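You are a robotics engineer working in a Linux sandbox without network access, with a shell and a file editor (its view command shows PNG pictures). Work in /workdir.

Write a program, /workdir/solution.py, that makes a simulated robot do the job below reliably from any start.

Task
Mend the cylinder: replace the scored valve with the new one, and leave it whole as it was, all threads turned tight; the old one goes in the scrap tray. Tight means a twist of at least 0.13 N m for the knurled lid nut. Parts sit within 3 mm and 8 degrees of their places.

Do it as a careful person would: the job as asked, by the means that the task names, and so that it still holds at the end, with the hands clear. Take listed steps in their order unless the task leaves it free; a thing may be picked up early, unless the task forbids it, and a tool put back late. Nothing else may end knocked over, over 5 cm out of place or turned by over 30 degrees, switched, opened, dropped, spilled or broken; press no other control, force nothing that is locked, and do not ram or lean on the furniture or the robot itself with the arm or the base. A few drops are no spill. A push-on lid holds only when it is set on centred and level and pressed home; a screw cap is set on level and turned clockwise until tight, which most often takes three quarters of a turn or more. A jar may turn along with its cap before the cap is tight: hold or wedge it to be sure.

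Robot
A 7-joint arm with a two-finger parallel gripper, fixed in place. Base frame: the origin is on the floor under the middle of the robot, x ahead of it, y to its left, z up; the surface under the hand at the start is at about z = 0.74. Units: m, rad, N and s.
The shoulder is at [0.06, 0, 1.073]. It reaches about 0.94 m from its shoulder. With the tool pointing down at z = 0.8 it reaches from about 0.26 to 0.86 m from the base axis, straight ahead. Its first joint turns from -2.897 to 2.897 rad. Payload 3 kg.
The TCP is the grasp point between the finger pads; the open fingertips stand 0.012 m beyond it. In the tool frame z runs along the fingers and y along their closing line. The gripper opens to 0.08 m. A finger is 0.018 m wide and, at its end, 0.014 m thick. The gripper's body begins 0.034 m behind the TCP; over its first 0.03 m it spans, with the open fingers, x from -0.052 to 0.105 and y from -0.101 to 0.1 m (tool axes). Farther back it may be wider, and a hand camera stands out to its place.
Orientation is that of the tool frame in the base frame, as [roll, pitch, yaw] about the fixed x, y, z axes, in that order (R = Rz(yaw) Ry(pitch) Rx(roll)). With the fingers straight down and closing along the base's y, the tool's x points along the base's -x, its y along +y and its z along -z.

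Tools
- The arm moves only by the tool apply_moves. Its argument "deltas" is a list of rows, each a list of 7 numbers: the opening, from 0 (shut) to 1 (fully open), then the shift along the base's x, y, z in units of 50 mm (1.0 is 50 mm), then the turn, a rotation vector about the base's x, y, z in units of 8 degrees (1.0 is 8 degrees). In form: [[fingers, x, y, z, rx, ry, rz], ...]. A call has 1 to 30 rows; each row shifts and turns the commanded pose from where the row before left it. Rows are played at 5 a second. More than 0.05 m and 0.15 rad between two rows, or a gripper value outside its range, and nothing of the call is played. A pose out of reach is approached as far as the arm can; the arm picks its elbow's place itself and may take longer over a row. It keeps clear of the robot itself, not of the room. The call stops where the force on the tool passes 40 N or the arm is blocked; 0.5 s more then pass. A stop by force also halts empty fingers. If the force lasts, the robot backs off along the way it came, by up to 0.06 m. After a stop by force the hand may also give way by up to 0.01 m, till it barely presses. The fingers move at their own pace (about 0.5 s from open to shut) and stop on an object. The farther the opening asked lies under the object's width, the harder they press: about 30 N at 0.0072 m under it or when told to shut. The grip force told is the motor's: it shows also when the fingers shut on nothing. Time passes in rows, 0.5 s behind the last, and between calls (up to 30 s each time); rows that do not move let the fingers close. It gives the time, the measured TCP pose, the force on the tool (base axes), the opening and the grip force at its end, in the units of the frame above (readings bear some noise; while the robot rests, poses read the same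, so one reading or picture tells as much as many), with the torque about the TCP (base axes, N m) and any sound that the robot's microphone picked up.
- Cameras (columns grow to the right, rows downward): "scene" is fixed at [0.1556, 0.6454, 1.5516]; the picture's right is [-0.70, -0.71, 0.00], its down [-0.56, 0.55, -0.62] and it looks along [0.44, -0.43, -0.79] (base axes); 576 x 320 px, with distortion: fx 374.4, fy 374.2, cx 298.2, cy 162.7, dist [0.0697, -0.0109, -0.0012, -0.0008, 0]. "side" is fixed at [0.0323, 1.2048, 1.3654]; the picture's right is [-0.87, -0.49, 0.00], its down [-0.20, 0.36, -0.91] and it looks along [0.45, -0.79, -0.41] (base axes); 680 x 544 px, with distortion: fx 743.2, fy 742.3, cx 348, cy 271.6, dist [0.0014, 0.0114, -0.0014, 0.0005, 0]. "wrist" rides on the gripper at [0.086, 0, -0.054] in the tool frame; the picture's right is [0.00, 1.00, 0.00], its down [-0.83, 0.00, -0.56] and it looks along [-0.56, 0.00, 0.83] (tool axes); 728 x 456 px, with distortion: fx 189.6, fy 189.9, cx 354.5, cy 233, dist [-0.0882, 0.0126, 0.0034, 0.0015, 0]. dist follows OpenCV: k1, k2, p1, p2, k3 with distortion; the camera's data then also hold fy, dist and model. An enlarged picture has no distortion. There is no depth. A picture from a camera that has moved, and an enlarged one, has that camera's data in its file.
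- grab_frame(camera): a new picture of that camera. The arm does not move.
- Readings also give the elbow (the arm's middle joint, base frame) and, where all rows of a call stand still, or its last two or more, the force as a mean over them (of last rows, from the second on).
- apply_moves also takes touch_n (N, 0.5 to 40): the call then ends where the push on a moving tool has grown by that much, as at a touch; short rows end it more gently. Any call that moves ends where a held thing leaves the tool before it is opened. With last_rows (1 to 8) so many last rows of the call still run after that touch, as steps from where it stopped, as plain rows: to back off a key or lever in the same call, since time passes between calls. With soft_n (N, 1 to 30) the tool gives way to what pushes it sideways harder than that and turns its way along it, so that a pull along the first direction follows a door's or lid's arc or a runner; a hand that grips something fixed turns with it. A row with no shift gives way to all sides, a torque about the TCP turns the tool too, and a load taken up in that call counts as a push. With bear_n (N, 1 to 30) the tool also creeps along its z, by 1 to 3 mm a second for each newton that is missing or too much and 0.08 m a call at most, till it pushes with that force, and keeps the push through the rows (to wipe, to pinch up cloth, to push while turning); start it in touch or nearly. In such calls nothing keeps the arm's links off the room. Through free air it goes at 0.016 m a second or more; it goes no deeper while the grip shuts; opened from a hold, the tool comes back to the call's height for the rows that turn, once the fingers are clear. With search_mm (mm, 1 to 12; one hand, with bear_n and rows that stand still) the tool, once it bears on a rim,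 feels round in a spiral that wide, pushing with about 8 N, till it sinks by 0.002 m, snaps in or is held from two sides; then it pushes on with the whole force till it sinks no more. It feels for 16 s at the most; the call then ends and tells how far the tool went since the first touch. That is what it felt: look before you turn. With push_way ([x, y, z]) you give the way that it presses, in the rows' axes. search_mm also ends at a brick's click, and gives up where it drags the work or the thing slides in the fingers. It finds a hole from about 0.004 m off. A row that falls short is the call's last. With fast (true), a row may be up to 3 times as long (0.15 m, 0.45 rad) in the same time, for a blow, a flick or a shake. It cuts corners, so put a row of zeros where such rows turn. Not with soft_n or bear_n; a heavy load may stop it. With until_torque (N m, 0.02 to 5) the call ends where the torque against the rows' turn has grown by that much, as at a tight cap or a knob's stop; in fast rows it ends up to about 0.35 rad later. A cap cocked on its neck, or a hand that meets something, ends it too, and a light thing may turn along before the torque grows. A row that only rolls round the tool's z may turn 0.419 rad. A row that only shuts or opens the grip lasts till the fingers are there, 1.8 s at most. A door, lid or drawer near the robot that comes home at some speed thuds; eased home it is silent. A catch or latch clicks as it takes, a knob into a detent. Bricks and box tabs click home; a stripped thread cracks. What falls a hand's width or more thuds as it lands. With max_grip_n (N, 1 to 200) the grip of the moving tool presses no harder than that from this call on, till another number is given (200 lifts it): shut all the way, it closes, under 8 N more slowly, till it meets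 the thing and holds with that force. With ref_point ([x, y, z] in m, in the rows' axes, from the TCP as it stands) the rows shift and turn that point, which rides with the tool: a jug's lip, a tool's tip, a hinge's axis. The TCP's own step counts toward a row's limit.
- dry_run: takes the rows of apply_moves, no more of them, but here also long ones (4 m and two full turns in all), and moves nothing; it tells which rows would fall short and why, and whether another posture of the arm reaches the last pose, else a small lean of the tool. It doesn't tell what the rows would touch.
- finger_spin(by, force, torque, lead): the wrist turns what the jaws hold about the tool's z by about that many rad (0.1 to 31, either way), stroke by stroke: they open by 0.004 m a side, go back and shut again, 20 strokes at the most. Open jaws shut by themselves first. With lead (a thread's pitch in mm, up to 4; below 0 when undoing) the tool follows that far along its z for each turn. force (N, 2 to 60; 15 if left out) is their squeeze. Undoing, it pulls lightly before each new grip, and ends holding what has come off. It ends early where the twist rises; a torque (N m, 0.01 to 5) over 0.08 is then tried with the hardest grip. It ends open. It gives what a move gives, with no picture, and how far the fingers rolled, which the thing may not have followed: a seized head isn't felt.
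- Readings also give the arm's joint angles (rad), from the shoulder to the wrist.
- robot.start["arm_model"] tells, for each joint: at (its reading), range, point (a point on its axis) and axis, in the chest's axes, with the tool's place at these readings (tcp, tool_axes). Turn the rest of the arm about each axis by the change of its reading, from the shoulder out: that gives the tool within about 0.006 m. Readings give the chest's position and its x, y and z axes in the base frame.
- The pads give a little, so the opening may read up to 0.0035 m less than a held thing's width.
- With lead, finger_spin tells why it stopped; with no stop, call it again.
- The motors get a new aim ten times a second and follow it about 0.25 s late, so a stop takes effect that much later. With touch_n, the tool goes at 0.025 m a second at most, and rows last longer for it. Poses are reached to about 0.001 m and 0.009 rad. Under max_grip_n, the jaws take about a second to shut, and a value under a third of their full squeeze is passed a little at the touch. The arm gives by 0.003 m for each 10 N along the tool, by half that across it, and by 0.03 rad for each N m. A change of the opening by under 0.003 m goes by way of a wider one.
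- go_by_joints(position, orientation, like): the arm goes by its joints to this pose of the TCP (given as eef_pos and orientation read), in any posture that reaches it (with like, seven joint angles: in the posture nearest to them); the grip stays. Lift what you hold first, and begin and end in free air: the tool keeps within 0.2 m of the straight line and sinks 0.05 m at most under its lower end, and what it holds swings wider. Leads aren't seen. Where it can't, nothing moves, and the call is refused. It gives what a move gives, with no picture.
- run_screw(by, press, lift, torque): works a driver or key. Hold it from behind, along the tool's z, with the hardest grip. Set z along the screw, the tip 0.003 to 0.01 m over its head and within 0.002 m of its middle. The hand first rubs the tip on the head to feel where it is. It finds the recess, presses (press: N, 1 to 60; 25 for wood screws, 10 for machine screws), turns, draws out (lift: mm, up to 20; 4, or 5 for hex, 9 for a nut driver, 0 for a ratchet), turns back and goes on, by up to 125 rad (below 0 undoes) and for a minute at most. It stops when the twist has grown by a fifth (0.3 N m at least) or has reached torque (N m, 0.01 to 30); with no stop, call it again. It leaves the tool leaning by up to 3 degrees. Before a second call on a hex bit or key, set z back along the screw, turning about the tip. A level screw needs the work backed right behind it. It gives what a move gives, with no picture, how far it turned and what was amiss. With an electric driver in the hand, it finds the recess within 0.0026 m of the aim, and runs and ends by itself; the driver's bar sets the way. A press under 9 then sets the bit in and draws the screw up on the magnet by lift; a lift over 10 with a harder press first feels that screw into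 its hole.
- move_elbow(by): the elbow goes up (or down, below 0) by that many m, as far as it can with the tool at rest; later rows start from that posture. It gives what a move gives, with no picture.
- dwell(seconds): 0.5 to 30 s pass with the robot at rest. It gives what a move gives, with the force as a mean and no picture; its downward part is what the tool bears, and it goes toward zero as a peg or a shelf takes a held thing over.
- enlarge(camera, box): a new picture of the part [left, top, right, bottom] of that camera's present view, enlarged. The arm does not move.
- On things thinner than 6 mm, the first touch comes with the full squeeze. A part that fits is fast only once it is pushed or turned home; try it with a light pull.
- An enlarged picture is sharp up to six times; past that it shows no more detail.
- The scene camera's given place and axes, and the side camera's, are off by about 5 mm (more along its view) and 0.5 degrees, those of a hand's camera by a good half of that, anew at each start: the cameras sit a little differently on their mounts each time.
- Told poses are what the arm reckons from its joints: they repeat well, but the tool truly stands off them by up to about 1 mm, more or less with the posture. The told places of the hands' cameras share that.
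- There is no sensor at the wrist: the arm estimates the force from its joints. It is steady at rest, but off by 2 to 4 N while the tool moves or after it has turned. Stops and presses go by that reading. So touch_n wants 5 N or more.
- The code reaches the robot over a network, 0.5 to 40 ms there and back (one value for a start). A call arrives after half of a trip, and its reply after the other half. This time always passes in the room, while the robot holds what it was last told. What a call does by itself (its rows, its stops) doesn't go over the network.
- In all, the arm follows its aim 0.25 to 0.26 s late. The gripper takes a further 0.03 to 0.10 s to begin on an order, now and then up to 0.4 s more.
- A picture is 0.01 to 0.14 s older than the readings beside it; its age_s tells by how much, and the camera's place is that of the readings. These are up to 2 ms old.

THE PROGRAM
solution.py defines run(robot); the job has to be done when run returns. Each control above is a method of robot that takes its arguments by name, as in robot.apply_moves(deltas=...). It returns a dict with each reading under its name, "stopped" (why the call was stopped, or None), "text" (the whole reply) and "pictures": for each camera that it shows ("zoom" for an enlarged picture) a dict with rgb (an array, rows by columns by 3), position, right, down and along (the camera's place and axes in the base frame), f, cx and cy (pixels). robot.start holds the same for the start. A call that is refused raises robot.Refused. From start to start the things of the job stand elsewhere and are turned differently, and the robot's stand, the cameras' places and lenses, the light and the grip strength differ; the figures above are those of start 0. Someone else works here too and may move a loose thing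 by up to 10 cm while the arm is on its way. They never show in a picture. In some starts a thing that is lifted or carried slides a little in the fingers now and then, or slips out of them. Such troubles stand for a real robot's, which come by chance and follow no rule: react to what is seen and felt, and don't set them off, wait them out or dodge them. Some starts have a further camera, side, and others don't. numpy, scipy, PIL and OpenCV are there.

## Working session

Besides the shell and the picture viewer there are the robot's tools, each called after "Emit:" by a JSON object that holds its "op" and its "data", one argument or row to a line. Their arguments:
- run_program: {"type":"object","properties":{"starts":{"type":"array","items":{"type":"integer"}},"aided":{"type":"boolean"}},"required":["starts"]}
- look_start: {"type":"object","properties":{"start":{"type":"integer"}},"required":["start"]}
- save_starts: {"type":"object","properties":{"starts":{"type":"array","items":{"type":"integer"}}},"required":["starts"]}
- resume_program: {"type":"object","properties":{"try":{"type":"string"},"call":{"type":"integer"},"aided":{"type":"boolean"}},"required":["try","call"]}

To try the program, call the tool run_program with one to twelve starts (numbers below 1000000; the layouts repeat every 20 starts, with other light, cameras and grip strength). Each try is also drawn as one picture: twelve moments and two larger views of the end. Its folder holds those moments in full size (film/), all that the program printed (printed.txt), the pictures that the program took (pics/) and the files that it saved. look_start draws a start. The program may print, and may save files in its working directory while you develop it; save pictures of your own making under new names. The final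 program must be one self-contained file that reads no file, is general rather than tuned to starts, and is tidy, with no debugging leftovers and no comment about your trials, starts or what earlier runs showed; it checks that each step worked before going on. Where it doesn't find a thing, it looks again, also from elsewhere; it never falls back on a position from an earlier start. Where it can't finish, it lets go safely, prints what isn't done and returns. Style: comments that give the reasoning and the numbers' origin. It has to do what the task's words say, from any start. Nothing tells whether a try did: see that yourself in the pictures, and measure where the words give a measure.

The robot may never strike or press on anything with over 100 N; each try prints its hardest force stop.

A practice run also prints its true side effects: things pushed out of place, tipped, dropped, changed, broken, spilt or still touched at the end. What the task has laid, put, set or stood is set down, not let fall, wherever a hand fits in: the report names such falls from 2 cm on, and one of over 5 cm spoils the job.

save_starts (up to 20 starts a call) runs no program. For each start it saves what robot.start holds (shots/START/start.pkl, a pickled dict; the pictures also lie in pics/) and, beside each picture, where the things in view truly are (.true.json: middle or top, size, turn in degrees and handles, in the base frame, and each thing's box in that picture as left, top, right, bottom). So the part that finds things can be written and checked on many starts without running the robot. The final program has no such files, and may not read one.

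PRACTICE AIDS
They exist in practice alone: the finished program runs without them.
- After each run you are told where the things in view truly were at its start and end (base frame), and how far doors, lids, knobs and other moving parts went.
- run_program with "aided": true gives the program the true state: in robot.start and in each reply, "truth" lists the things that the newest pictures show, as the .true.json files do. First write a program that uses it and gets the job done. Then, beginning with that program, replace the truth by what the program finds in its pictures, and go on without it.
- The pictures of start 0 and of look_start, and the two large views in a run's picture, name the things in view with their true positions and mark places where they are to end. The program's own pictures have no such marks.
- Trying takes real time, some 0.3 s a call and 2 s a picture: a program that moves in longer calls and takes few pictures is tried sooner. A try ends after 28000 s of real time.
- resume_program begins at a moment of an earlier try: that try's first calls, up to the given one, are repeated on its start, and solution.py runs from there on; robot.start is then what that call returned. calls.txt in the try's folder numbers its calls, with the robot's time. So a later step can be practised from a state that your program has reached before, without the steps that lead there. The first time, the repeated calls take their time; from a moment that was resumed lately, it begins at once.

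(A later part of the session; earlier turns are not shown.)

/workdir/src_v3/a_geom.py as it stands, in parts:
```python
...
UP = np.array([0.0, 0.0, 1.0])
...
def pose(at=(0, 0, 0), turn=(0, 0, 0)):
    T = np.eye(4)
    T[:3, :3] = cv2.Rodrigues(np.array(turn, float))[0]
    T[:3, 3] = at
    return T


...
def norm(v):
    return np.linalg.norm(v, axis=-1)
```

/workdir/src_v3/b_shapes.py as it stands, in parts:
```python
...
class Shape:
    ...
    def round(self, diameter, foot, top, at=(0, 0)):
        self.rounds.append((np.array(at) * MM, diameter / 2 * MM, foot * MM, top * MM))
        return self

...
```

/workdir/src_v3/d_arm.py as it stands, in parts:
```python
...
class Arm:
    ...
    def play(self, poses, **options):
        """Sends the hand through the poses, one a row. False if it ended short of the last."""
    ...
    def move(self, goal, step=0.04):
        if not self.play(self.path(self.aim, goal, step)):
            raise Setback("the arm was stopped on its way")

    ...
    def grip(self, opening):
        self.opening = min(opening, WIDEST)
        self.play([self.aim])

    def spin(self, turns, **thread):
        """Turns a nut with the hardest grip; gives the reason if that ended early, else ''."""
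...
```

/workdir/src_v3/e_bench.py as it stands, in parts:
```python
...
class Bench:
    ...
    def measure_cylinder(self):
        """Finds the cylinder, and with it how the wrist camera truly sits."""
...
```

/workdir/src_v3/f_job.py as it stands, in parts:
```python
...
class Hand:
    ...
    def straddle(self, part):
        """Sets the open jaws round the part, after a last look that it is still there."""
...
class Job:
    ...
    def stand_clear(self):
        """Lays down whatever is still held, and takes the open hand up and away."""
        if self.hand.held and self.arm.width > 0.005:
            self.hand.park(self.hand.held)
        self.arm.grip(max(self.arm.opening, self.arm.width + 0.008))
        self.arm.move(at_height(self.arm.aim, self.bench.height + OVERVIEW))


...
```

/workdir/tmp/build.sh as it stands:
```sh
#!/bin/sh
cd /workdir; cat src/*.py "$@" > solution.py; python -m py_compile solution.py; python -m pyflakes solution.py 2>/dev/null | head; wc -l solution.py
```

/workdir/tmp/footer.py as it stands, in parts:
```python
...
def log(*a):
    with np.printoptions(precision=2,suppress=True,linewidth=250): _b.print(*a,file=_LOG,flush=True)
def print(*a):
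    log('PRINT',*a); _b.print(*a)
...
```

Emit:
{"op": "run_program", "data": {
  "starts": [24,23,9,38,39],
  "aided": true
}}

```text
start 24: the program ran to its end; ended at 231 s after 165 calls; force stops 0; side effects: none; picture: runs/018_start24/film.png
truly, at the start (base frame, m): new valve middle [0.603, 0.393, 0.747], turned 49.0 degrees; green valve chest middle [0.705, 0.345, 0.811], turned -90.0 degrees; valve chest lid middle [0.705, 0.345, 0.824], turned -90.0 degrees; knurled lid nut middle [0.72, 0.316, 0.834], turned -90.0 degrees; knurled lid nut middle [0.69, 0.374, 0.834], turned -90.0 degrees; scrap tray top [0.738, 0.133, 0.744], turned -100.0 degrees
truly, at the end (base frame, m): new valve middle [0.603, 0.393, 0.747], turned 49.0 degrees; green valve chest middle [0.704, 0.344, 0.811], turned -90.0 degrees; valve chest lid middle [0.704, 0.344, 0.824], turned -90.0 degrees; knurled lid nut middle [0.719, 0.315, 0.834], turned -107.0 degrees; knurled lid nut middle [0.69, 0.374, 0.834], turned -90.0 degrees; scrap tray top [0.738, 0.133, 0.744], turned -100.0 degrees; lagged steam cylinder middle [0.704, 0.344, 0.789], turned -90.0 degrees; scrap tray middle [0.738, 0.133, 0.746], turned -100.0 degrees; valve chest leaflet middle [0.982, 0.21, 0.873], turned -77.0 degrees; shallow blue tray middle [0.714, 0.591, 0.746], turned -86.0 degrees

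start 23: the program ran to its end; ended at 226 s after 163 calls; force stops 0; side effects: none; picture: runs/018_start23/film.png
truly, at the start (base frame, m): new valve middle [0.543, 0.554, 0.751], turned -23.0 degrees; green valve chest middle [0.605, 0.345, 0.811], turned -90.0 degrees; valve chest lid middle [0.605, 0.345, 0.824], turned -90.0 degrees; knurled lid nut middle [0.62, 0.316, 0.834], turned -90.0 degrees; knurled lid nut middle [0.59, 0.374, 0.834], turned -90.0 degrees; scrap tray top [0.59, 0.159, 0.744], turned -71.0 degrees; scrap tray middle [0.59, 0.159, 0.746], turned -71.0 degrees
truly, at the end (base frame, m): new valve middle [0.543, 0.554, 0.751], turned -23.0 degrees; green valve chest middle [0.605, 0.345, 0.811], turned -90.0 degrees; valve chest lid middle [0.605, 0.345, 0.824], turned -90.0 degrees; knurled lid nut middle [0.62, 0.316, 0.834], turned -112.0 degrees; knurled lid nut middle [0.59, 0.374, 0.834], turned -90.0 degrees; scrap tray top [0.59, 0.159, 0.744], turned -71.0 degrees; lagged steam cylinder middle [0.605, 0.345, 0.789], turned -90.0 degrees; scrap tray middle [0.59, 0.159, 0.746], turned -71.0 degrees; valve chest leaflet middle [0.903, 0.241, 0.873], turned -92.0 degrees; shallow blue tray middle [0.632, 0.584, 0.746], turned -79.0 degrees

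start 9: the program ran to its end; ended at 229 s after 169 calls; force stops 0; side effects: none; picture: runs/018_start9/film.png
truly, at the start (base frame, m): new valve middle [0.59, 0.508, 0.751], turned 5.0 degrees; green valve chest middle [0.655, 0.295, 0.811], turned -90.0 degrees; valve chest lid middle [0.655, 0.295, 0.824], turned -90.0 degrees; knurled lid nut middle [0.67, 0.266, 0.834], turned -90.0 degrees; knurled lid nut middle [0.64, 0.324, 0.834], turned -90.0 degrees; scrap tray top [0.641, 0.111, 0.744], turned -104.0 degrees; scrap tray middle [0.641, 0.111, 0.746], turned -104.0 degrees
truly, at the end (base frame, m): new valve middle [0.59, 0.508, 0.751], turned 5.0 degrees; green valve chest middle [0.655, 0.295, 0.811], turned -90.0 degrees; valve chest lid middle [0.655, 0.295, 0.824], turned -90.0 degrees; knurled lid nut middle [0.67, 0.266, 0.834], turned -111.0 degrees; knurled lid nut middle [0.64, 0.324, 0.834], turned -90.0 degrees; scrap tray top [0.641, 0.111, 0.744], turned -104.0 degrees; lagged steam cylinder middle [0.655, 0.295, 0.789], turned -90.0 degrees; scrap tray middle [0.641, 0.111, 0.746], turned -104.0 degrees; valve chest leaflet middle [0.976, 0.178, 0.873], turned -91.0 degrees; shallow blue tray middle [0.685, 0.53, 0.746], turned -80.0 degrees

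start 38: the program ran to its end; ended at 222 s after 165 calls; force stops 0; side effects: none; picture: runs/018_start38/film.png
truly, at the start (base frame, m): new valve middle [0.096, 0.715, 0.751], turned 109.0 degrees; green valve chest middle [0.29, 0.636, 0.811], turned -45.0 degrees; valve chest lid middle [0.29, 0.636, 0.824], turned -45.0 degrees; knurled lid nut middle [0.321, 0.626, 0.834], turned -45.0 degrees; knurled lid nut middle [0.259, 0.646, 0.834], turned -45.0 degrees; scrap tray top [0.468, 0.518, 0.744], turned -37.0 degrees; lagged steam cylinder middle [0.29, 0.636, 0.789], turned -45.0 degrees
truly, at the end (base frame, m): new valve middle [0.096, 0.715, 0.751], turned 109.0 degrees; green valve chest middle [0.29, 0.636, 0.811], turned -45.0 degrees; valve chest lid middle [0.29, 0.636, 0.824], turned -45.0 degrees; knurled lid nut middle [0.321, 0.626, 0.834], turned -77.0 degrees; knurled lid nut middle [0.259, 0.646, 0.834], turned -45.0 degrees; scrap tray top [0.468, 0.518, 0.744], turned -37.0 degrees; lagged steam cylinder middle [0.29, 0.636, 0.789], turned -45.0 degrees; scrap tray middle [0.468, 0.518, 0.746], turned -37.0 degrees; valve chest leaflet middle [0.576, 0.749, 0.873], turned -39.0 degrees; shallow blue tray middle [0.135, 0.809, 0.746], turned -52.0 degrees

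start 39: the program ran to its end; ended at 223 s after 166 calls; force stops 0; side effects: none; picture: runs/018_start39/film.png
truly, at the start (base frame, m): new valve middle [0.618, -0.092, 0.747], turned 31.0 degrees; green valve chest middle [0.707, -0.148, 0.811], turned -135.0 degrees; valve chest lid middle [0.707, -0.148, 0.824], turned -135.0 degrees; knurled lid nut middle [0.697, -0.18, 0.834], turned -135.0 degrees; knurled lid nut middle [0.717, -0.117, 0.834], turned -135.0 degrees; scrap tray top [0.56, -0.305, 0.744], turned -132.0 degrees
truly, at the end (base frame, m): new valve middle [0.618, -0.092, 0.747], turned 31.0 degrees; green valve chest middle [0.707, -0.149, 0.811], turned -135.0 degrees; valve chest lid middle [0.707, -0.149, 0.824], turned -135.0 degrees; knurled lid nut middle [0.697, -0.18, 0.834], turned -164.0 degrees; knurled lid nut middle [0.717, -0.118, 0.834], turned -135.0 degrees; scrap tray top [0.56, -0.305, 0.744], turned -132.0 degrees; lagged steam cylinder middle [0.707, -0.149, 0.789], turned -135.0 degrees; scrap tray middle [0.56, -0.305, 0.746], turned -132.0 degrees; valve chest leaflet middle [0.816, -0.45, 0.873], turned -132.0 degrees; shallow blue tray middle [0.892, -0.018, 0.747], turned -133.0 degrees
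```

```bash
cd /workdir && tmp/build.sh tmp/footer.py; grep -h "^@[QY]" runs/018_start24/log.txt; for s in 23 9 38 39; do echo == $s;  grep -h "^@[Q]" runs/018_start$s/log.txt | awk '{printf "%s/%s ", $11, $13}'; echo; done
```

```text
1612 solution.py
@Y -90.0
@Y 162.0
@Q 0 0.14 21.1 0.02 -0.32 -0.35 -0.35 -0.36 d 0.01 106.0 106.0
@Q 1 0.14 20.5 0.09 -0.3 -0.28 -0.3 -0.32 d 0.04 50.0 50.0
@Q 2 0.14 21.4 -0.03 -0.32 -0.32 -0.3 -0.34 d 0.02 -6.0 -6.0
@Q 3 0.14 21.5 -0.06 -0.54 -0.52 -0.51 -0.48 d -0.04 -63.0 -63.0
@Q 4 0.14 21.1 0.06 -0.2 -0.21 -0.25 -0.26 d 0.05 -98.0 -98.0
@Q 5 0.14 20.9 -0.09 -0.25 -0.26 -0.28 -0.26 d 0.0 -100.0 -100.0
@Q 6 0.14 21.0 0.08 -0.17 -0.23 -0.27 -0.25 d 0.02 -101.0 -101.0
@Q 7 0.14 21.1 -0.05 -0.38 -0.38 -0.29 -0.28 d -0.1 -101.0 -101.0
@Q 8 0.14 21.2 0.01 -0.17 -0.2 -0.23 -0.24 d 0.04 -102.0 -102.0
@Q 9 0.07 20.9 0.0 -0.02 -0.04 0.0 -0.03 d -0.01 -102.0 -102.0
@Q 10 0.4 20.7 -0.16 -0.25 -0.38 -0.34 -0.36 d -0.02 -104.0 -104.0
@Q 11 0.02 21.3 -0.03 0.13 0.11 0.0 -0.01 d 0.12 -104.0 -104.0
@Q 12 0.14 21.0 -0.09 -0.51 -0.53 -0.48 -0.47 d -0.06 -105.0 -105.0
@Q 13 0.07 21.3 0.0 -0.08 -0.14 -0.16 -0.16 d 0.02 -105.0 -105.0
@Q 14 0.4 21.2 0.07 -0.34 -0.39 -0.36 -0.33 d -0.06 -106.0 -106.0
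@Q 15 0.02 21.0 -0.05 -0.04 -0.02 -0.02 -0.01 d -0.01 -106.0 -106.0
@Q 16 0.14 20.7 0.03 -0.29 -0.24 -0.2 -0.19 d -0.05 -106.0 -106.0
@Q 17 0.07 21.3 0.0 -0.12 -0.11 -0.14 -0.17 d 0.06 -107.0 -107.0
@Q 18 0.4 21.0 -0.04 -0.41 -0.51 -0.53 -0.55 d 0.04 -107.0 -107.0
@Q 19 0.02 21.1 0.01 0.02 -0.09 -0.19 -0.18 d 0.09 -107.0 -107.0
== 23
-0.13/105.0 0.05/49.0 0.05/-8.0 -0.06/-64.0 -0.05/-103.0 0.17/-105.0 0.03/-106.0 0.21/-106.0 -0.09/-107.0 0.15/-107.0 -0.12/-109.0 0.11/-109.0 0.23/-110.0 0.07/-110.0 0.04/-110.0 0.08/-111.0 0.02/-111.0 -0.02/-111.0 -0.16/-111.0 0.03/-112.0 
== 9
0.01/106.0 -0.06/50.0 -0.05/-6.0 0.03/-63.0 0.05/-99.0 -0.05/-103.0 -0.01/-104.0 -0.05/-104.0 0.01/-105.0 0.06/-105.0 0.11/-107.0 -0.01/-108.0 0.01/-108.0 0.01/-108.0 -0.01/-109.0 0.05/-109.0 0.04/-110.0 0.08/-110.0 -0.01/-110.0 0.02/-111.0 
== 38
-0.02/151.0 -0.04/94.0 0.0/38.0 -0.06/-18.0 0.02/-69.0 0.06/-70.0 -0.03/-71.0 0.09/-72.0 0.11/-73.0 0.03/-73.0 0.02/-73.0 0.14/-74.0 -0.04/-74.0 0.11/-75.0 -0.03/-75.0 0.08/-76.0 0.05/-76.0 0.02/-76.0 0.11/-77.0 -0.02/-77.0 
== 39
-0.05/61.0 -0.03/5.0 -0.07/-51.0 -0.03/-108.0 -0.08/-157.0 0.06/-158.0 0.03/-158.0 -0.07/-159.0 -0.01/-160.0 0.17/-160.0 0.04/-161.0 0.04/-162.0 0.0/-162.0 0.07/-162.0 -0.03/-163.0 0.03/-163.0 0.02/-164.0 0.03/-164.0 0.1/-164.0 0.08/-164.0 
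```

```bash
cd /workdir && cat > tmp/twist3.py <<'E'

def _run(robot):
    job=Job(robot); arm,hand,bench=job.arm,job.hand,job.bench
    bench.measure_cylinder()
    for part in (*job.nuts, job.lid, job.chest, job.old): part.pose = bench.cylinder @ part.place
    nut=job.nuts[0]; hand.straddle(nut); G=arm.tool; T0=arm.aim
    def yaw(): return min([t for t in robot.truth if t['name']=='knurled lid nut' and 'centre' in t],key=lambda t:norm(np.array(t['centre'])-G[:3,3]))['yaw']
    y0=yaw(); th=lambda: (y0-yaw()+180)%360-180
    for rep in range(14):
        back=np.radians(th()+20)
        arm.grip(.031); arm.move(T0@pose(turn=UP*back)); arm.grip(0); arm.move(T0); out=[]
        for k in range(32):
            arm.play([T0@pose(turn=UP*.03*(k+1))]); out.append((th(),arm.reading['ft_torque'][2]))
        log('@Q',arm.reading['grasp_force'],out)
    job.stand_clear()
E
tmp/build.sh tmp/footer.py tmp/twist3.py
```

```text
1627 solution.py
```

Emit:
{"op": "run_program", "data": {
  "starts": [24,23,6,20,21,39,14,8],
  "aided": true
}}

```text
start 24: the program ran to its end; ended at 438 s after 545 calls; force stops 0; side effects: none; picture: runs/019_start24/film.png
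truly, at the start (base frame, m): new valve middle [0.603, 0.393, 0.747], turned 49.0 degrees; green valve chest middle [0.705, 0.345, 0.811], turned -90.0 degrees; valve chest lid middle [0.705, 0.345, 0.824], turned -90.0 degrees; knurled lid nut middle [0.72, 0.316, 0.834], turned -90.0 degrees; knurled lid nut middle [0.69, 0.374, 0.834], turned -90.0 degrees; scrap tray top [0.738, 0.133, 0.744], turned -100.0 degrees
truly, at the end (base frame, m): new valve middle [0.603, 0.393, 0.747], turned 49.0 degrees; green valve chest middle [0.705, 0.345, 0.811], turned -90.0 degrees; valve chest lid middle [0.705, 0.345, 0.824], turned -90.0 degrees; knurled lid nut middle [0.72, 0.316, 0.834], turned -100.0 degrees; knurled lid nut middle [0.69, 0.374, 0.834], turned -90.0 degrees; scrap tray top [0.738, 0.133, 0.744], turned -100.0 degrees; lagged steam cylinder middle [0.705, 0.345, 0.789], turned -90.0 degrees; scrap tray middle [0.738, 0.133, 0.746], turned -100.0 degrees; valve chest leaflet middle [0.982, 0.21, 0.873], turned -77.0 degrees; shallow blue tray middle [0.714, 0.591, 0.746], turned -86.0 degrees

start 23: the program ran to its end; ended at 421 s after 543 calls; force stops 0; side effects: none; picture: runs/019_start23/film.png
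truly, at the start (base frame, m): new valve middle [0.543, 0.554, 0.751], turned -23.0 degrees; green valve chest middle [0.605, 0.345, 0.811], turned -90.0 degrees; valve chest lid middle [0.605, 0.345, 0.824], turned -90.0 degrees; knurled lid nut middle [0.62, 0.316, 0.834], turned -90.0 degrees; knurled lid nut middle [0.59, 0.374, 0.834], turned -90.0 degrees; scrap tray top [0.59, 0.159, 0.744], turned -71.0 degrees; scrap tray middle [0.59, 0.159, 0.746], turned -71.0 degrees
truly, at the end (base frame, m): new valve middle [0.543, 0.554, 0.751], turned -23.0 degrees; green valve chest middle [0.605, 0.345, 0.811], turned -90.0 degrees; valve chest lid middle [0.605, 0.345, 0.824], turned -90.0 degrees; knurled lid nut middle [0.619, 0.316, 0.834], turned -104.0 degrees; knurled lid nut middle [0.59, 0.374, 0.834], turned -90.0 degrees; scrap tray top [0.59, 0.159, 0.744], turned -71.0 degrees; lagged steam cylinder middle [0.605, 0.345, 0.789], turned -90.0 degrees; scrap tray middle [0.59, 0.159, 0.746], turned -71.0 degrees; valve chest leaflet middle [0.903, 0.241, 0.873], turned -92.0 degrees; shallow blue tray middle [0.632, 0.584, 0.746], turned -79.0 degrees

start 6: the program ran to its end; ended at 425 s after 546 calls; force stops 0; side effects: none; picture: runs/019_start6/film.png
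truly, at the start (base frame, m): new valve middle [0.68, -0.386, 0.747], turned 51.0 degrees; green valve chest middle [0.601, -0.255, 0.811], turned -135.0 degrees; valve chest lid middle [0.601, -0.255, 0.824], turned -135.0 degrees; knurled lid nut middle [0.591, -0.286, 0.834], turned -135.0 degrees; knurled lid nut middle [0.611, -0.224, 0.834], turned -135.0 degrees; scrap tray top [0.453, -0.413, 0.744], turned -156.0 degrees; scrap tray middle [0.453, -0.413, 0.746], turned -156.0 degrees
truly, at the end (base frame, m): new valve middle [0.68, -0.386, 0.747], turned 51.0 degrees; green valve chest middle [0.601, -0.255, 0.811], turned -135.0 degrees; valve chest lid middle [0.601, -0.255, 0.824], turned -135.0 degrees; knurled lid nut middle [0.591, -0.286, 0.834], turned -150.0 degrees; knurled lid nut middle [0.611, -0.224, 0.834], turned -135.0 degrees; scrap tray top [0.453, -0.413, 0.744], turned -156.0 degrees; lagged steam cylinder middle [0.601, -0.255, 0.789], turned -135.0 degrees; scrap tray middle [0.453, -0.413, 0.746], turned -156.0 degrees; valve chest leaflet middle [0.726, -0.546, 0.873], turned -133.0 degrees; shallow blue tray middle [0.782, -0.099, 0.746], turned -135.0 degrees

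start 20: the program ran to its end; ended at 439 s after 546 calls; force stops 0; side effects: none; picture: runs/019_start20/film.png
truly, at the start (base frame, m): new valve middle [0.59, 0.543, 0.751], turned -131.0 degrees; green valve chest middle [0.605, 0.345, 0.811], turned -90.0 degrees; valve chest lid middle [0.605, 0.345, 0.824], turned -90.0 degrees; knurled lid nut middle [0.62, 0.316, 0.834], turned -90.0 degrees; knurled lid nut middle [0.59, 0.374, 0.834], turned -90.0 degrees; scrap tray top [0.582, 0.105, 0.744], turned -99.0 degrees; scrap tray middle [0.582, 0.105, 0.746], turned -99.0 degrees; lagged steam cylinder middle [0.605, 0.345, 0.789], turned -90.0 degrees
truly, at the end (base frame, m): new valve middle [0.59, 0.543, 0.751], turned -131.0 degrees; green valve chest middle [0.605, 0.345, 0.811], turned -90.0 degrees; valve chest lid middle [0.605, 0.345, 0.824], turned -90.0 degrees; knurled lid nut middle [0.62, 0.316, 0.834], turned -112.0 degrees; knurled lid nut middle [0.59, 0.374, 0.834], turned -90.0 degrees; scrap tray top [0.582, 0.105, 0.744], turned -99.0 degrees; lagged steam cylinder middle [0.605, 0.345, 0.789], turned -90.0 degrees; scrap tray middle [0.582, 0.105, 0.746], turned -99.0 degrees; valve chest leaflet middle [0.921, 0.235, 0.873], turned -91.0 degrees; shallow blue tray middle [0.618, 0.592, 0.746], turned -89.0 degrees

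start 21: the program ran to its end; ended at 439 s after 546 calls; force stops 0; side effects: none; picture: runs/019_start21/film.png
truly, at the start (base frame, m): new valve middle [0.619, 0.662, 0.753], turned 35.0 degrees; green valve chest middle [0.605, 0.395, 0.811], turned -90.0 degrees; valve chest lid middle [0.605, 0.395, 0.824], turned -90.0 degrees; knurled lid nut middle [0.62, 0.366, 0.834], turned -90.0 degrees; knurled lid nut middle [0.59, 0.424, 0.834], turned -90.0 degrees; scrap tray top [0.644, 0.193, 0.744], turned -91.0 degrees; lagged steam cylinder middle [0.605, 0.395, 0.789], turned -90.0 degrees
truly, at the end (base frame, m): new valve middle [0.619, 0.662, 0.753], turned 35.0 degrees; green valve chest middle [0.605, 0.395, 0.811], turned -90.0 degrees; valve chest lid middle [0.605, 0.395, 0.824], turned -90.0 degrees; knurled lid nut middle [0.62, 0.366, 0.834], turned -112.0 degrees; knurled lid nut middle [0.59, 0.424, 0.834], turned -90.0 degrees; scrap tray top [0.644, 0.193, 0.744], turned -91.0 degrees; lagged steam cylinder middle [0.605, 0.395, 0.789], turned -90.0 degrees; scrap tray middle [0.644, 0.193, 0.746], turned -91.0 degrees; valve chest leaflet middle [0.923, 0.268, 0.873], turned -91.0 degrees; shallow blue tray middle [0.655, 0.655, 0.749], turned -90.0 degrees

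start 39: the program ran to its end; ended at 425 s after 545 calls; force stops 0; side effects: none; picture: runs/019_start39/film.png
truly, at the start (base frame, m): new valve middle [0.618, -0.092, 0.747], turned 31.0 degrees; green valve chest middle [0.707, -0.148, 0.811], turned -135.0 degrees; valve chest lid middle [0.707, -0.148, 0.824], turned -135.0 degrees; knurled lid nut middle [0.697, -0.18, 0.834], turned -135.0 degrees; knurled lid nut middle [0.717, -0.117, 0.834], turned -135.0 degrees; scrap tray top [0.56, -0.305, 0.744], turned -132.0 degrees
truly, at the end (base frame, m): new valve middle [0.618, -0.092, 0.747], turned 31.0 degrees; green valve chest middle [0.707, -0.149, 0.811], turned -135.0 degrees; valve chest lid middle [0.707, -0.149, 0.824], turned -135.0 degrees; knurled lid nut middle [0.697, -0.18, 0.834], turned -157.0 degrees; knurled lid nut middle [0.717, -0.118, 0.834], turned -135.0 degrees; scrap tray top [0.56, -0.305, 0.744], turned -132.0 degrees; lagged steam cylinder middle [0.707, -0.149, 0.789], turned -135.0 degrees; scrap tray middle [0.56, -0.305, 0.746], turned -132.0 degrees; valve chest leaflet middle [0.816, -0.45, 0.873], turned -132.0 degrees; shallow blue tray middle [0.892, -0.018, 0.747], turned -133.0 degrees

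start 14: the program ran to its end; ended at 423 s after 543 calls; force stops 0; side effects: none; picture: runs/019_start14/film.png
truly, at the start (base frame, m): new valve middle [0.536, 0.496, 0.747], turned -2.0 degrees; green valve chest middle [0.705, 0.295, 0.811], turned -90.0 degrees; valve chest lid middle [0.705, 0.295, 0.824], turned -90.0 degrees; knurled lid nut middle [0.72, 0.266, 0.834], turned -90.0 degrees; knurled lid nut middle [0.69, 0.324, 0.834], turned -90.0 degrees; scrap tray top [0.723, 0.091, 0.744], turned -110.0 degrees; scrap tray middle [0.723, 0.091, 0.746], turned -110.0 degrees
truly, at the end (base frame, m): new valve middle [0.536, 0.496, 0.747], turned -2.0 degrees; green valve chest middle [0.705, 0.295, 0.811], turned -90.0 degrees; valve chest lid middle [0.705, 0.295, 0.824], turned -90.0 degrees; knurled lid nut middle [0.72, 0.266, 0.834], turned -114.0 degrees; knurled lid nut middle [0.69, 0.324, 0.834], turned -90.0 degrees; scrap tray top [0.723, 0.091, 0.744], turned -110.0 degrees; lagged steam cylinder middle [0.705, 0.295, 0.789], turned -90.0 degrees; scrap tray middle [0.723, 0.091, 0.746], turned -110.0 degrees; valve chest leaflet middle [0.996, 0.204, 0.873], turned -94.0 degrees; shallow blue tray middle [0.75, 0.545, 0.747], turned -90.0 degrees

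start 8: the program ran to its end; ended at 430 s after 546 calls; force stops 0; side effects: none; picture: runs/019_start8/film.png
truly, at the start (base frame, m): new valve middle [0.599, 0.417, 0.747], turned -13.0 degrees; green valve chest middle [0.705, 0.345, 0.811], turned -90.0 degrees; valve chest lid middle [0.705, 0.345, 0.824], turned -90.0 degrees; knurled lid nut middle [0.72, 0.316, 0.834], turned -90.0 degrees; knurled lid nut middle [0.69, 0.374, 0.834], turned -90.0 degrees; scrap tray top [0.677, 0.137, 0.744], turned -102.0 degrees
truly, at the end (base frame, m): new valve middle [0.599, 0.417, 0.747], turned -13.0 degrees; green valve chest middle [0.705, 0.345, 0.811], turned -90.0 degrees; valve chest lid middle [0.705, 0.345, 0.824], turned -90.0 degrees; knurled lid nut middle [0.72, 0.316, 0.834], turned -112.0 degrees; knurled lid nut middle [0.69, 0.374, 0.834], turned -90.0 degrees; scrap tray top [0.677, 0.137, 0.744], turned -102.0 degrees; lagged steam cylinder middle [0.705, 0.345, 0.789], turned -90.0 degrees; scrap tray middle [0.677, 0.137, 0.746], turned -102.0 degrees; valve chest leaflet middle [0.983, 0.198, 0.873], turned -97.0 degrees; shallow blue tray middle [0.743, 0.58, 0.749], turned -93.0 degrees
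```

```bash
cd /workdir && tmp/build.sh tmp/footer.py; python - <<'E'
import glob,numpy as np
np.set_printoptions(precision=2,suppress=True,linewidth=220)
for f in sorted(glob.glob('runs/019_*/log.txt')):
    R=[(float(l.split()[1]),np.array(eval(l[l.index('['):]))) for l in open(f) if l.startswith('@Q')]
    A=np.array([r[1] for r in R]); th=A[...,0]; T=A[...,1]
    base=np.array([t[2:][a[2:]<-3].mean() for a,t in zip(th,T)])
    T=T-base[:,None]
    print(f.split('/')[1],np.mean([r[0] for r in R]).round(1)); print('  th',np.nanmean(th,0)[1::2].round()); print('  T ',np.nanmean(T,0).reshape(-1,2).mean(1))
E
```

```text
1612 solution.py
019_start14 44.0
  th [-14. -11.  -8.  -4.  -1.   2.   6.   9.  13.  16.  19.  21.  23.  24.  24.  25.]
  T  [ 0.   -0.01  0.01  0.    0.01  0.   -0.01  0.03  0.05  0.06  0.08  0.1   0.1   0.09  0.09  0.06]
019_start20 44.0
  th [-15. -12.  -8.  -5.  -1.   2.   5.   9.  12.  15.  18.  20.  21.  21.  22.  22.]
  T  [ 0.01 -0.01  0.01  0.   -0.    0.01  0.04  0.03  0.05  0.07  0.09  0.08  0.1   0.08  0.06  0.05]
019_start21 44.0
  th [-14. -11.  -8.  -4.  -1.   2.   6.   9.  12.  16.  19.  20.  21.  22.  22.  23.]
  T  [-0.   -0.01 -0.    0.02 -0.01  0.    0.02  0.03  0.03  0.05  0.07  0.09  0.06  0.07  0.05  0.01]
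019_start23 23.9
  th [-14. -11.  -7.  -4.  -1.   3.   6.   9.  10.  12.  12.  13.  13.  13.  14.  14.]
  T  [ 0.    0.02  0.   -0.02 -0.05  0.02  0.04  0.05  0.04  0.01  0.02 -0.01  0.02 -0.03 -0.02 -0.04]
019_start24 21.1
  th [-12.  -9.  -5.  -2.   1.   4.   6.   7.   8.   8.   9.   9.   9.   9.   9.  10.]
  T  [ 0.    0.02  0.    0.01  0.01  0.   -0.01 -0.01 -0.04 -0.04 -0.09 -0.11 -0.15 -0.17 -0.17 -0.2 ]
019_start39 45.0
  th [-15. -11.  -8.  -4.  -1.   2.   6.   9.  12.  15.  18.  20.  20.  21.  22.  22.]
  T  [ 0.01  0.   -0.    0.    0.04  0.06  0.06  0.1   0.12  0.16  0.18  0.21  0.22  0.2   0.16  0.15]
019_start6 25.1
  th [-14. -11.  -8.  -4.  -1.   2.   6.   9.  11.  12.  13.  14.  14.  14.  15.  15.]
  T  [ 0.    0.01 -0.   -0.    0.01  0.03  0.03  0.03  0.06  0.06  0.05  0.04 -0.   -0.02 -0.03 -0.03]
019_start8 43.0
  th [-15. -12.  -8.  -5.  -1.   2.   5.   9.  12.  15.  18.  20.  21.  21.  22.  22.]
  T  [-0.03 -0.02  0.    0.01  0.04  0.05  0.08  0.09  0.11  0.14  0.17  0.18  0.18  0.2   0.13  0.11]
```

```bash
cd /workdir && cat > tmp/twist3.py <<'E'

def _run(robot):
    job=Job(robot); arm,hand,bench=job.arm,job.hand,job.bench
    bench.measure_cylinder()
    for part in (*job.nuts, job.lid, job.chest, job.old): part.pose = bench.cylinder @ part.place
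    nut=job.nuts[0]; hand.straddle(nut); G=arm.tool; T0=arm.aim
    def yaw(): return min([t for t in robot.truth if t['name']=='knurled lid nut' and 'centre' in t],key=lambda t:norm(np.array(t['centre'])-G[:3,3]))['yaw']
    y0=yaw(); th=lambda: (y0-yaw()+180)%360-180
    def reset(to=20):
        arm.grip(.031); arm.move(T0@pose(turn=UP*np.radians(th()+to))); arm.grip(0); arm.move(T0)
    for rep in range(16):
        reset(); out=[]
        if rep%2: arm.grip(.031); arm.move(T0@pose(turn=UP*.6)); arm.move(T0)
        for k in range(32):
            arm.play([T0@pose(turn=UP*.03*(k+1))]); out.append((th(),arm.reading['ft_torque'][2]))
        log('@Q',arm.reading['grasp_force'],out)
    for step,n in ((.14,2),(.41,1),(.41,3),(.14,10)):
        reset(0); arm.grip(.031); out=[]; t=arm.reading['t']
        for rep in range(14):
            arm.grip(0); arm.play([T0@pose(turn=UP*step*(k+1)) for k in range(n)]); arm.grip(.031); arm.move(T0); out.append(int(th()))
        log('@S',step,n,out,arm.reading['t']-t)
    reset(0); arm.grip(.031); out=[]; t=arm.reading['t']
    for rep in range(6):
        arm.spin(1); out.append(int(th())); arm.grip(.031); arm.move(T0)
    log('@S spin',out,arm.reading['t']-t)
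    job.stand_clear()
E
tmp/build.sh tmp/footer.py tmp/twist3.py
```

```text
1638 solution.py
```

Emit:
{"op": "run_program", "data": {
  "starts": [24,23,9,20,39,14],
  "aided": true
}}

```text
start 24: the program ran to its end; ended at 984 s after 909 calls; force stops 0; side effects: none; picture: runs/020_start24/film.png
truly, at the start (base frame, m): new valve middle [0.603, 0.393, 0.747], turned 49.0 degrees; green valve chest middle [0.705, 0.345, 0.811], turned -90.0 degrees; valve chest lid middle [0.705, 0.345, 0.824], turned -90.0 degrees; knurled lid nut middle [0.72, 0.316, 0.834], turned -90.0 degrees; knurled lid nut middle [0.69, 0.374, 0.834], turned -90.0 degrees; scrap tray top [0.738, 0.133, 0.744], turned -100.0 degrees
truly, at the end (base frame, m): new valve middle [0.603, 0.393, 0.747], turned 49.0 degrees; green valve chest middle [0.705, 0.344, 0.811], turned -91.0 degrees; valve chest lid middle [0.705, 0.344, 0.824], turned -91.0 degrees; knurled lid nut middle [0.72, 0.315, 0.834], turned -118.0 degrees; knurled lid nut middle [0.69, 0.373, 0.834], turned -90.0 degrees; scrap tray top [0.738, 0.133, 0.744], turned -100.0 degrees; lagged steam cylinder middle [0.705, 0.344, 0.789], turned -91.0 degrees; scrap tray middle [0.738, 0.133, 0.746], turned -100.0 degrees; valve chest leaflet middle [0.982, 0.21, 0.873], turned -77.0 degrees; shallow blue tray middle [0.714, 0.591, 0.746], turned -86.0 degrees

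start 23: the program ran to its end; ended at 965 s after 906 calls; force stops 0; side effects: none; picture: runs/020_start23/film.png
truly, at the start (base frame, m): new valve middle [0.543, 0.554, 0.751], turned -23.0 degrees; green valve chest middle [0.605, 0.345, 0.811], turned -90.0 degrees; valve chest lid middle [0.605, 0.345, 0.824], turned -90.0 degrees; knurled lid nut middle [0.62, 0.316, 0.834], turned -90.0 degrees; knurled lid nut middle [0.59, 0.374, 0.834], turned -90.0 degrees; scrap tray top [0.59, 0.159, 0.744], turned -71.0 degrees; scrap tray middle [0.59, 0.159, 0.746], turned -71.0 degrees
truly, at the end (base frame, m): new valve middle [0.543, 0.554, 0.751], turned -23.0 degrees; green valve chest middle [0.605, 0.343, 0.811], turned -92.0 degrees; valve chest lid middle [0.605, 0.343, 0.824], turned -92.0 degrees; knurled lid nut middle [0.619, 0.313, 0.834], turned -126.0 degrees; knurled lid nut middle [0.591, 0.372, 0.834], turned -92.0 degrees; scrap tray top [0.59, 0.159, 0.744], turned -71.0 degrees; lagged steam cylinder middle [0.605, 0.343, 0.789], turned -92.0 degrees; scrap tray middle [0.59, 0.159, 0.746], turned -71.0 degrees; valve chest leaflet middle [0.903, 0.241, 0.873], turned -92.0 degrees; shallow blue tray middle [0.632, 0.584, 0.746], turned -79.0 degrees

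start 9: the program ran to its end; ended at 969 s after 905 calls; force stops 0; side effects: none; picture: runs/020_start9/film.png
truly, at the start (base frame, m): new valve middle [0.59, 0.508, 0.751], turned 5.0 degrees; green valve chest middle [0.655, 0.295, 0.811], turned -90.0 degrees; valve chest lid middle [0.655, 0.295, 0.824], turned -90.0 degrees; knurled lid nut middle [0.67, 0.266, 0.834], turned -90.0 degrees; knurled lid nut middle [0.64, 0.324, 0.834], turned -90.0 degrees; scrap tray top [0.641, 0.111, 0.744], turned -104.0 degrees; scrap tray middle [0.641, 0.111, 0.746], turned -104.0 degrees
truly, at the end (base frame, m): new valve middle [0.59, 0.508, 0.751], turned 5.0 degrees; green valve chest middle [0.654, 0.294, 0.811], turned -91.0 degrees; valve chest lid middle [0.654, 0.294, 0.824], turned -91.0 degrees; knurled lid nut middle [0.669, 0.265, 0.834], turned -123.0 degrees; knurled lid nut middle [0.64, 0.323, 0.834], turned -91.0 degrees; scrap tray top [0.641, 0.111, 0.744], turned -104.0 degrees; lagged steam cylinder middle [0.654, 0.294, 0.789], turned -91.0 degrees; scrap tray middle [0.641, 0.111, 0.746], turned -104.0 degrees; valve chest leaflet middle [0.976, 0.178, 0.873], turned -91.0 degrees; shallow blue tray middle [0.685, 0.53, 0.746], turned -80.0 degrees

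start 20: the program ran to its end; ended at 1022 s after 909 calls; force stops 0; side effects: none; picture: runs/020_start20/film.png
truly, at the start (base frame, m): new valve middle [0.59, 0.543, 0.751], turned -131.0 degrees; green valve chest middle [0.605, 0.345, 0.811], turned -90.0 degrees; valve chest lid middle [0.605, 0.345, 0.824], turned -90.0 degrees; knurled lid nut middle [0.62, 0.316, 0.834], turned -90.0 degrees; knurled lid nut middle [0.59, 0.374, 0.834], turned -90.0 degrees; scrap tray top [0.582, 0.105, 0.744], turned -99.0 degrees; scrap tray middle [0.582, 0.105, 0.746], turned -99.0 degrees; lagged steam cylinder middle [0.605, 0.345, 0.789], turned -90.0 degrees
truly, at the end (base frame, m): new valve middle [0.59, 0.543, 0.751], turned -131.0 degrees; green valve chest middle [0.605, 0.344, 0.811], turned -91.0 degrees; valve chest lid middle [0.605, 0.344, 0.824], turned -91.0 degrees; knurled lid nut middle [0.619, 0.315, 0.834], turned -135.0 degrees; knurled lid nut middle [0.59, 0.373, 0.834], turned -90.0 degrees; scrap tray top [0.582, 0.105, 0.744], turned -99.0 degrees; lagged steam cylinder middle [0.605, 0.344, 0.789], turned -91.0 degrees; scrap tray middle [0.582, 0.105, 0.746], turned -99.0 degrees; valve chest leaflet middle [0.921, 0.235, 0.873], turned -91.0 degrees; shallow blue tray middle [0.618, 0.592, 0.746], turned -89.0 degrees

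start 39: the program ran to its end; ended at 968 s after 909 calls; force stops 0; side effects: none; picture: runs/020_start39/film.png
truly, at the start (base frame, m): new valve middle [0.618, -0.092, 0.747], turned 31.0 degrees; green valve chest middle [0.707, -0.148, 0.811], turned -135.0 degrees; valve chest lid middle [0.707, -0.148, 0.824], turned -135.0 degrees; knurled lid nut middle [0.697, -0.18, 0.834], turned -135.0 degrees; knurled lid nut middle [0.717, -0.117, 0.834], turned -135.0 degrees; scrap tray top [0.56, -0.305, 0.744], turned -132.0 degrees
truly, at the end (base frame, m): new valve middle [0.618, -0.092, 0.747], turned 31.0 degrees; green valve chest middle [0.707, -0.149, 0.811], turned -135.0 degrees; valve chest lid middle [0.707, -0.149, 0.824], turned -135.0 degrees; knurled lid nut middle [0.697, -0.18, 0.834], turned -178.0 degrees; knurled lid nut middle [0.717, -0.118, 0.834], turned -135.0 degrees; scrap tray top [0.56, -0.305, 0.744], turned -132.0 degrees; lagged steam cylinder middle [0.707, -0.149, 0.789], turned -135.0 degrees; scrap tray middle [0.56, -0.305, 0.746], turned -132.0 degrees; valve chest leaflet middle [0.816, -0.45, 0.873], turned -132.0 degrees; shallow blue tray middle [0.892, -0.018, 0.747], turned -133.0 degrees

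start 14: the program ran to its end; ended at 1014 s after 909 calls; force stops 0; side effects: none; picture: runs/020_start14/film.png
truly, at the start (base frame, m): new valve middle [0.536, 0.496, 0.747], turned -2.0 degrees; green valve chest middle [0.705, 0.295, 0.811], turned -90.0 degrees; valve chest lid middle [0.705, 0.295, 0.824], turned -90.0 degrees; knurled lid nut middle [0.72, 0.266, 0.834], turned -90.0 degrees; knurled lid nut middle [0.69, 0.324, 0.834], turned -90.0 degrees; scrap tray top [0.723, 0.091, 0.744], turned -110.0 degrees; scrap tray middle [0.723, 0.091, 0.746], turned -110.0 degrees
truly, at the end (base frame, m): new valve middle [0.536, 0.496, 0.747], turned -2.0 degrees; green valve chest middle [0.704, 0.294, 0.811], turned -91.0 degrees; valve chest lid middle [0.704, 0.294, 0.824], turned -91.0 degrees; knurled lid nut middle [0.719, 0.265, 0.834], turned -140.0 degrees; knurled lid nut middle [0.69, 0.323, 0.834], turned -91.0 degrees; scrap tray top [0.723, 0.091, 0.744], turned -110.0 degrees; lagged steam cylinder middle [0.704, 0.294, 0.789], turned -91.0 degrees; scrap tray middle [0.723, 0.091, 0.746], turned -110.0 degrees; valve chest leaflet middle [0.996, 0.204, 0.873], turned -94.0 degrees; shallow blue tray middle [0.75, 0.545, 0.747], turned -90.0 degrees
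```

```bash
cd /workdir && tmp/build.sh tmp/footer.py; python - <<'E'
import glob,numpy as np
np.set_printoptions(precision=2,suppress=True,linewidth=220)
for f in sorted(glob.glob('runs/020_*/log.txt')):
    R=[(float(l.split()[1]),np.array(eval(l[l.index('['):]))) for l in open(f) if l.startswith('@Q')]
    A=np.array([r[1] for r in R]); th=A[0::2,:,0].mean(0); T=A[0::2,:,1].mean(0)-A[1::2,:,1].mean(0)
    print(f.split('/')[1],R[0][0],'free',T[th<-5].mean().round(3)); print('  th',th.reshape(-1,2).mean(1).round()); print('  T ',T.reshape(-1,2).mean(1))
    for l in open(f):
        if l.startswith('@S'): print('  ',l.strip()[:100])
E
```

```text
1612 solution.py
020_start14 43.6 free 0.023
  th [-18. -14. -11.  -7.  -4.  -0.   3.   6.  10.  13.  16.  19.  22.  23.  24.  25.]
  T  [ 0.02  0.04  0.04 -0.01  0.03  0.07  0.09  0.07  0.09  0.07  0.15  0.16  0.19  0.18  0.2   0.14]
   @S 0.14 2 [16, 25, 25, 26, 26, 27, 27, 27, 27, 28, 28, 28, 28, 29] 55.10000000000002
   @S 0.41 1 [29, 29, 29, 29, 30, 30, 30, 30, 30, 31, 31, 31, 31, 31] 51.69999999999993
   @S 0.41 3 [31, 31, 32, 32, 32, 33, 33, 33, 33, 34, 34, 34, 35, 35] 76.5
   @S 0.14 10 [35, 36, 36, 37, 38, 38, 39, 39, 40, 40, 41, 41, 42, 42] 100.20000000000005
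   @S spin [43, 44, 46, 48, 49, 50] 190.10000000000002
020_start20 44.2 free 0.029
  th [-17. -14. -10.  -7.  -4.  -0.   3.   6.  10.  13.  16.  19.  20.  21.  22.  22.]
  T  [ 0.   -0.02  0.06  0.07  0.07  0.06  0.11  0.11  0.1   0.15  0.13  0.2   0.22  0.16  0.15  0.11]
   @S 0.14 2 [14, 22, 23, 23, 24, 24, 24, 24, 25, 25, 25, 25, 26, 26] 56.0
   @S 0.41 1 [26, 26, 27, 27, 27, 27, 27, 28, 28, 28, 28, 28, 28, 29] 54.39999999999998
   @S 0.41 3 [28, 29, 29, 29, 29, 30, 30, 30, 30, 31, 31, 31, 32, 32] 75.59999999999991
   @S 0.14 10 [32, 33, 33, 34, 34, 35, 35, 36, 36, 37, 37, 38, 38, 38] 100.39999999999998
   @S spin [39, 41, 42, 43, 44, 45] 178.70000000000005
020_start23 23.9 free 0.002
  th [-17. -14. -11.  -7.  -4.  -1.   3.   6.   9.  11.  12.  13.  13.  13.  14.  14.]
  T  [-0.01 -0.04  0.04  0.02 -0.05  0.01 -0.04  0.02  0.03  0.06  0.09  0.06  0.03  0.12  0.1   0.06]
   @S 0.14 2 [8, 14, 15, 15, 15, 16, 16, 16, 16, 16, 17, 17, 17, 17] 55.5
   @S 0.41 1 [18, 19, 19, 19, 20, 20, 21, 22, 22, 22, 22, 22, 23, 23] 51.59999999999991
   @S 0.41 3 [23, 23, 25, 25, 25, 25, 26, 26, 27, 27, 27, 27, 28, 28] 75.70000000000005
   @S 0.14 10 [28, 28, 29, 29, 29, 29, 30, 30, 31, 31, 31, 31, 32, 32] 99.69999999999993
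   @S spin [33, 34, 34, 35, 35, 36] 152.5
020_start24 20.9 free 0.014
  th [-18. -14. -11.  -8.  -4.  -1.   3.   6.   6.   7.   8.   8.   8.   8.   9.   9.]
  T  [-0.02  0.01  0.02  0.05  0.05  0.02  0.07  0.07  0.15  0.2   0.13  0.13  0.12  0.12  0.11  0.14]
   @S 0.14 2 [4, 9, 9, 10, 10, 10, 10, 10, 10, 11, 11, 11, 11, 11] 55.89999999999998
   @S 0.41 1 [11, 12, 12, 13, 13, 13, 14, 15, 16, 16, 17, 17, 17, 17] 53.40000000000009
   @S 0.41 3 [18, 18, 18, 18, 19, 20, 20, 20, 20, 20, 20, 20, 21, 21] 75.10000000000002
   @S 0.14 10 [21, 22, 22, 22, 22, 23, 23, 23, 24, 24, 24, 25, 25, 25] 100.60000000000002
   @S spin [25, 26, 27, 27, 28, 28] 148.20000000000005
020_start39 45.0 free 0.027
  th [-17. -14. -10.  -7.  -4.  -0.   3.   6.  10.  13.  16.  19.  20.  21.  21.  22.]
  T  [0.01 0.03 0.04 0.01 0.04 0.06 0.09 0.09 0.1  0.15 0.19 0.23 0.18 0.16 0.14 0.12]
   @S 0.14 2 [14, 22, 22, 23, 23, 23, 24, 24, 24, 25, 25, 25, 25, 26] 53.39999999999998
   @S 0.41 1 [26, 26, 27, 27, 27, 27, 27, 28, 28, 28, 28, 28, 28, 28] 51.5
   @S 0.41 3 [28, 28, 29, 29, 29, 29, 30, 30, 30, 30, 31, 31, 31, 31] 74.70000000000005
   @S 0.14 10 [32, 32, 33, 33, 34, 34, 35, 35, 36, 36, 37, 37, 38, 38] 100.19999999999993
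   @S spin [39, 39, 40, 41, 42, 43] 152.10000000000002
020_start9 26.6 free 0.024
  th [-18. -14. -11.  -7.  -4.  -1.   3.   6.   9.  10.  11.  11.  12.  12.  12.  12.]
  T  [-0.01  0.03  0.04  0.03  0.06  0.04  0.06  0.03  0.12  0.11  0.14  0.13  0.08  0.12  0.13  0.08]
   @S 0.14 2 [6, 13, 13, 13, 14, 14, 14, 14, 14, 15, 15, 15, 15, 16] 55.700000000000045
   @S 0.41 1 [16, 16, 17, 18, 18, 18, 19, 19, 19, 19, 19, 19, 19, 20] 52.60000000000002
   @S 0.41 3 [21, 21, 21, 22, 22, 22, 22, 23, 23, 23, 23, 23, 24, 24] 74.89999999999998
   @S 0.14 10 [24, 25, 25, 25, 26, 26, 26, 27, 27, 27, 28, 28, 28, 29] 99.5
   @S spin [29, 30, 31, 31, 32, 33] 149.60000000000002
```

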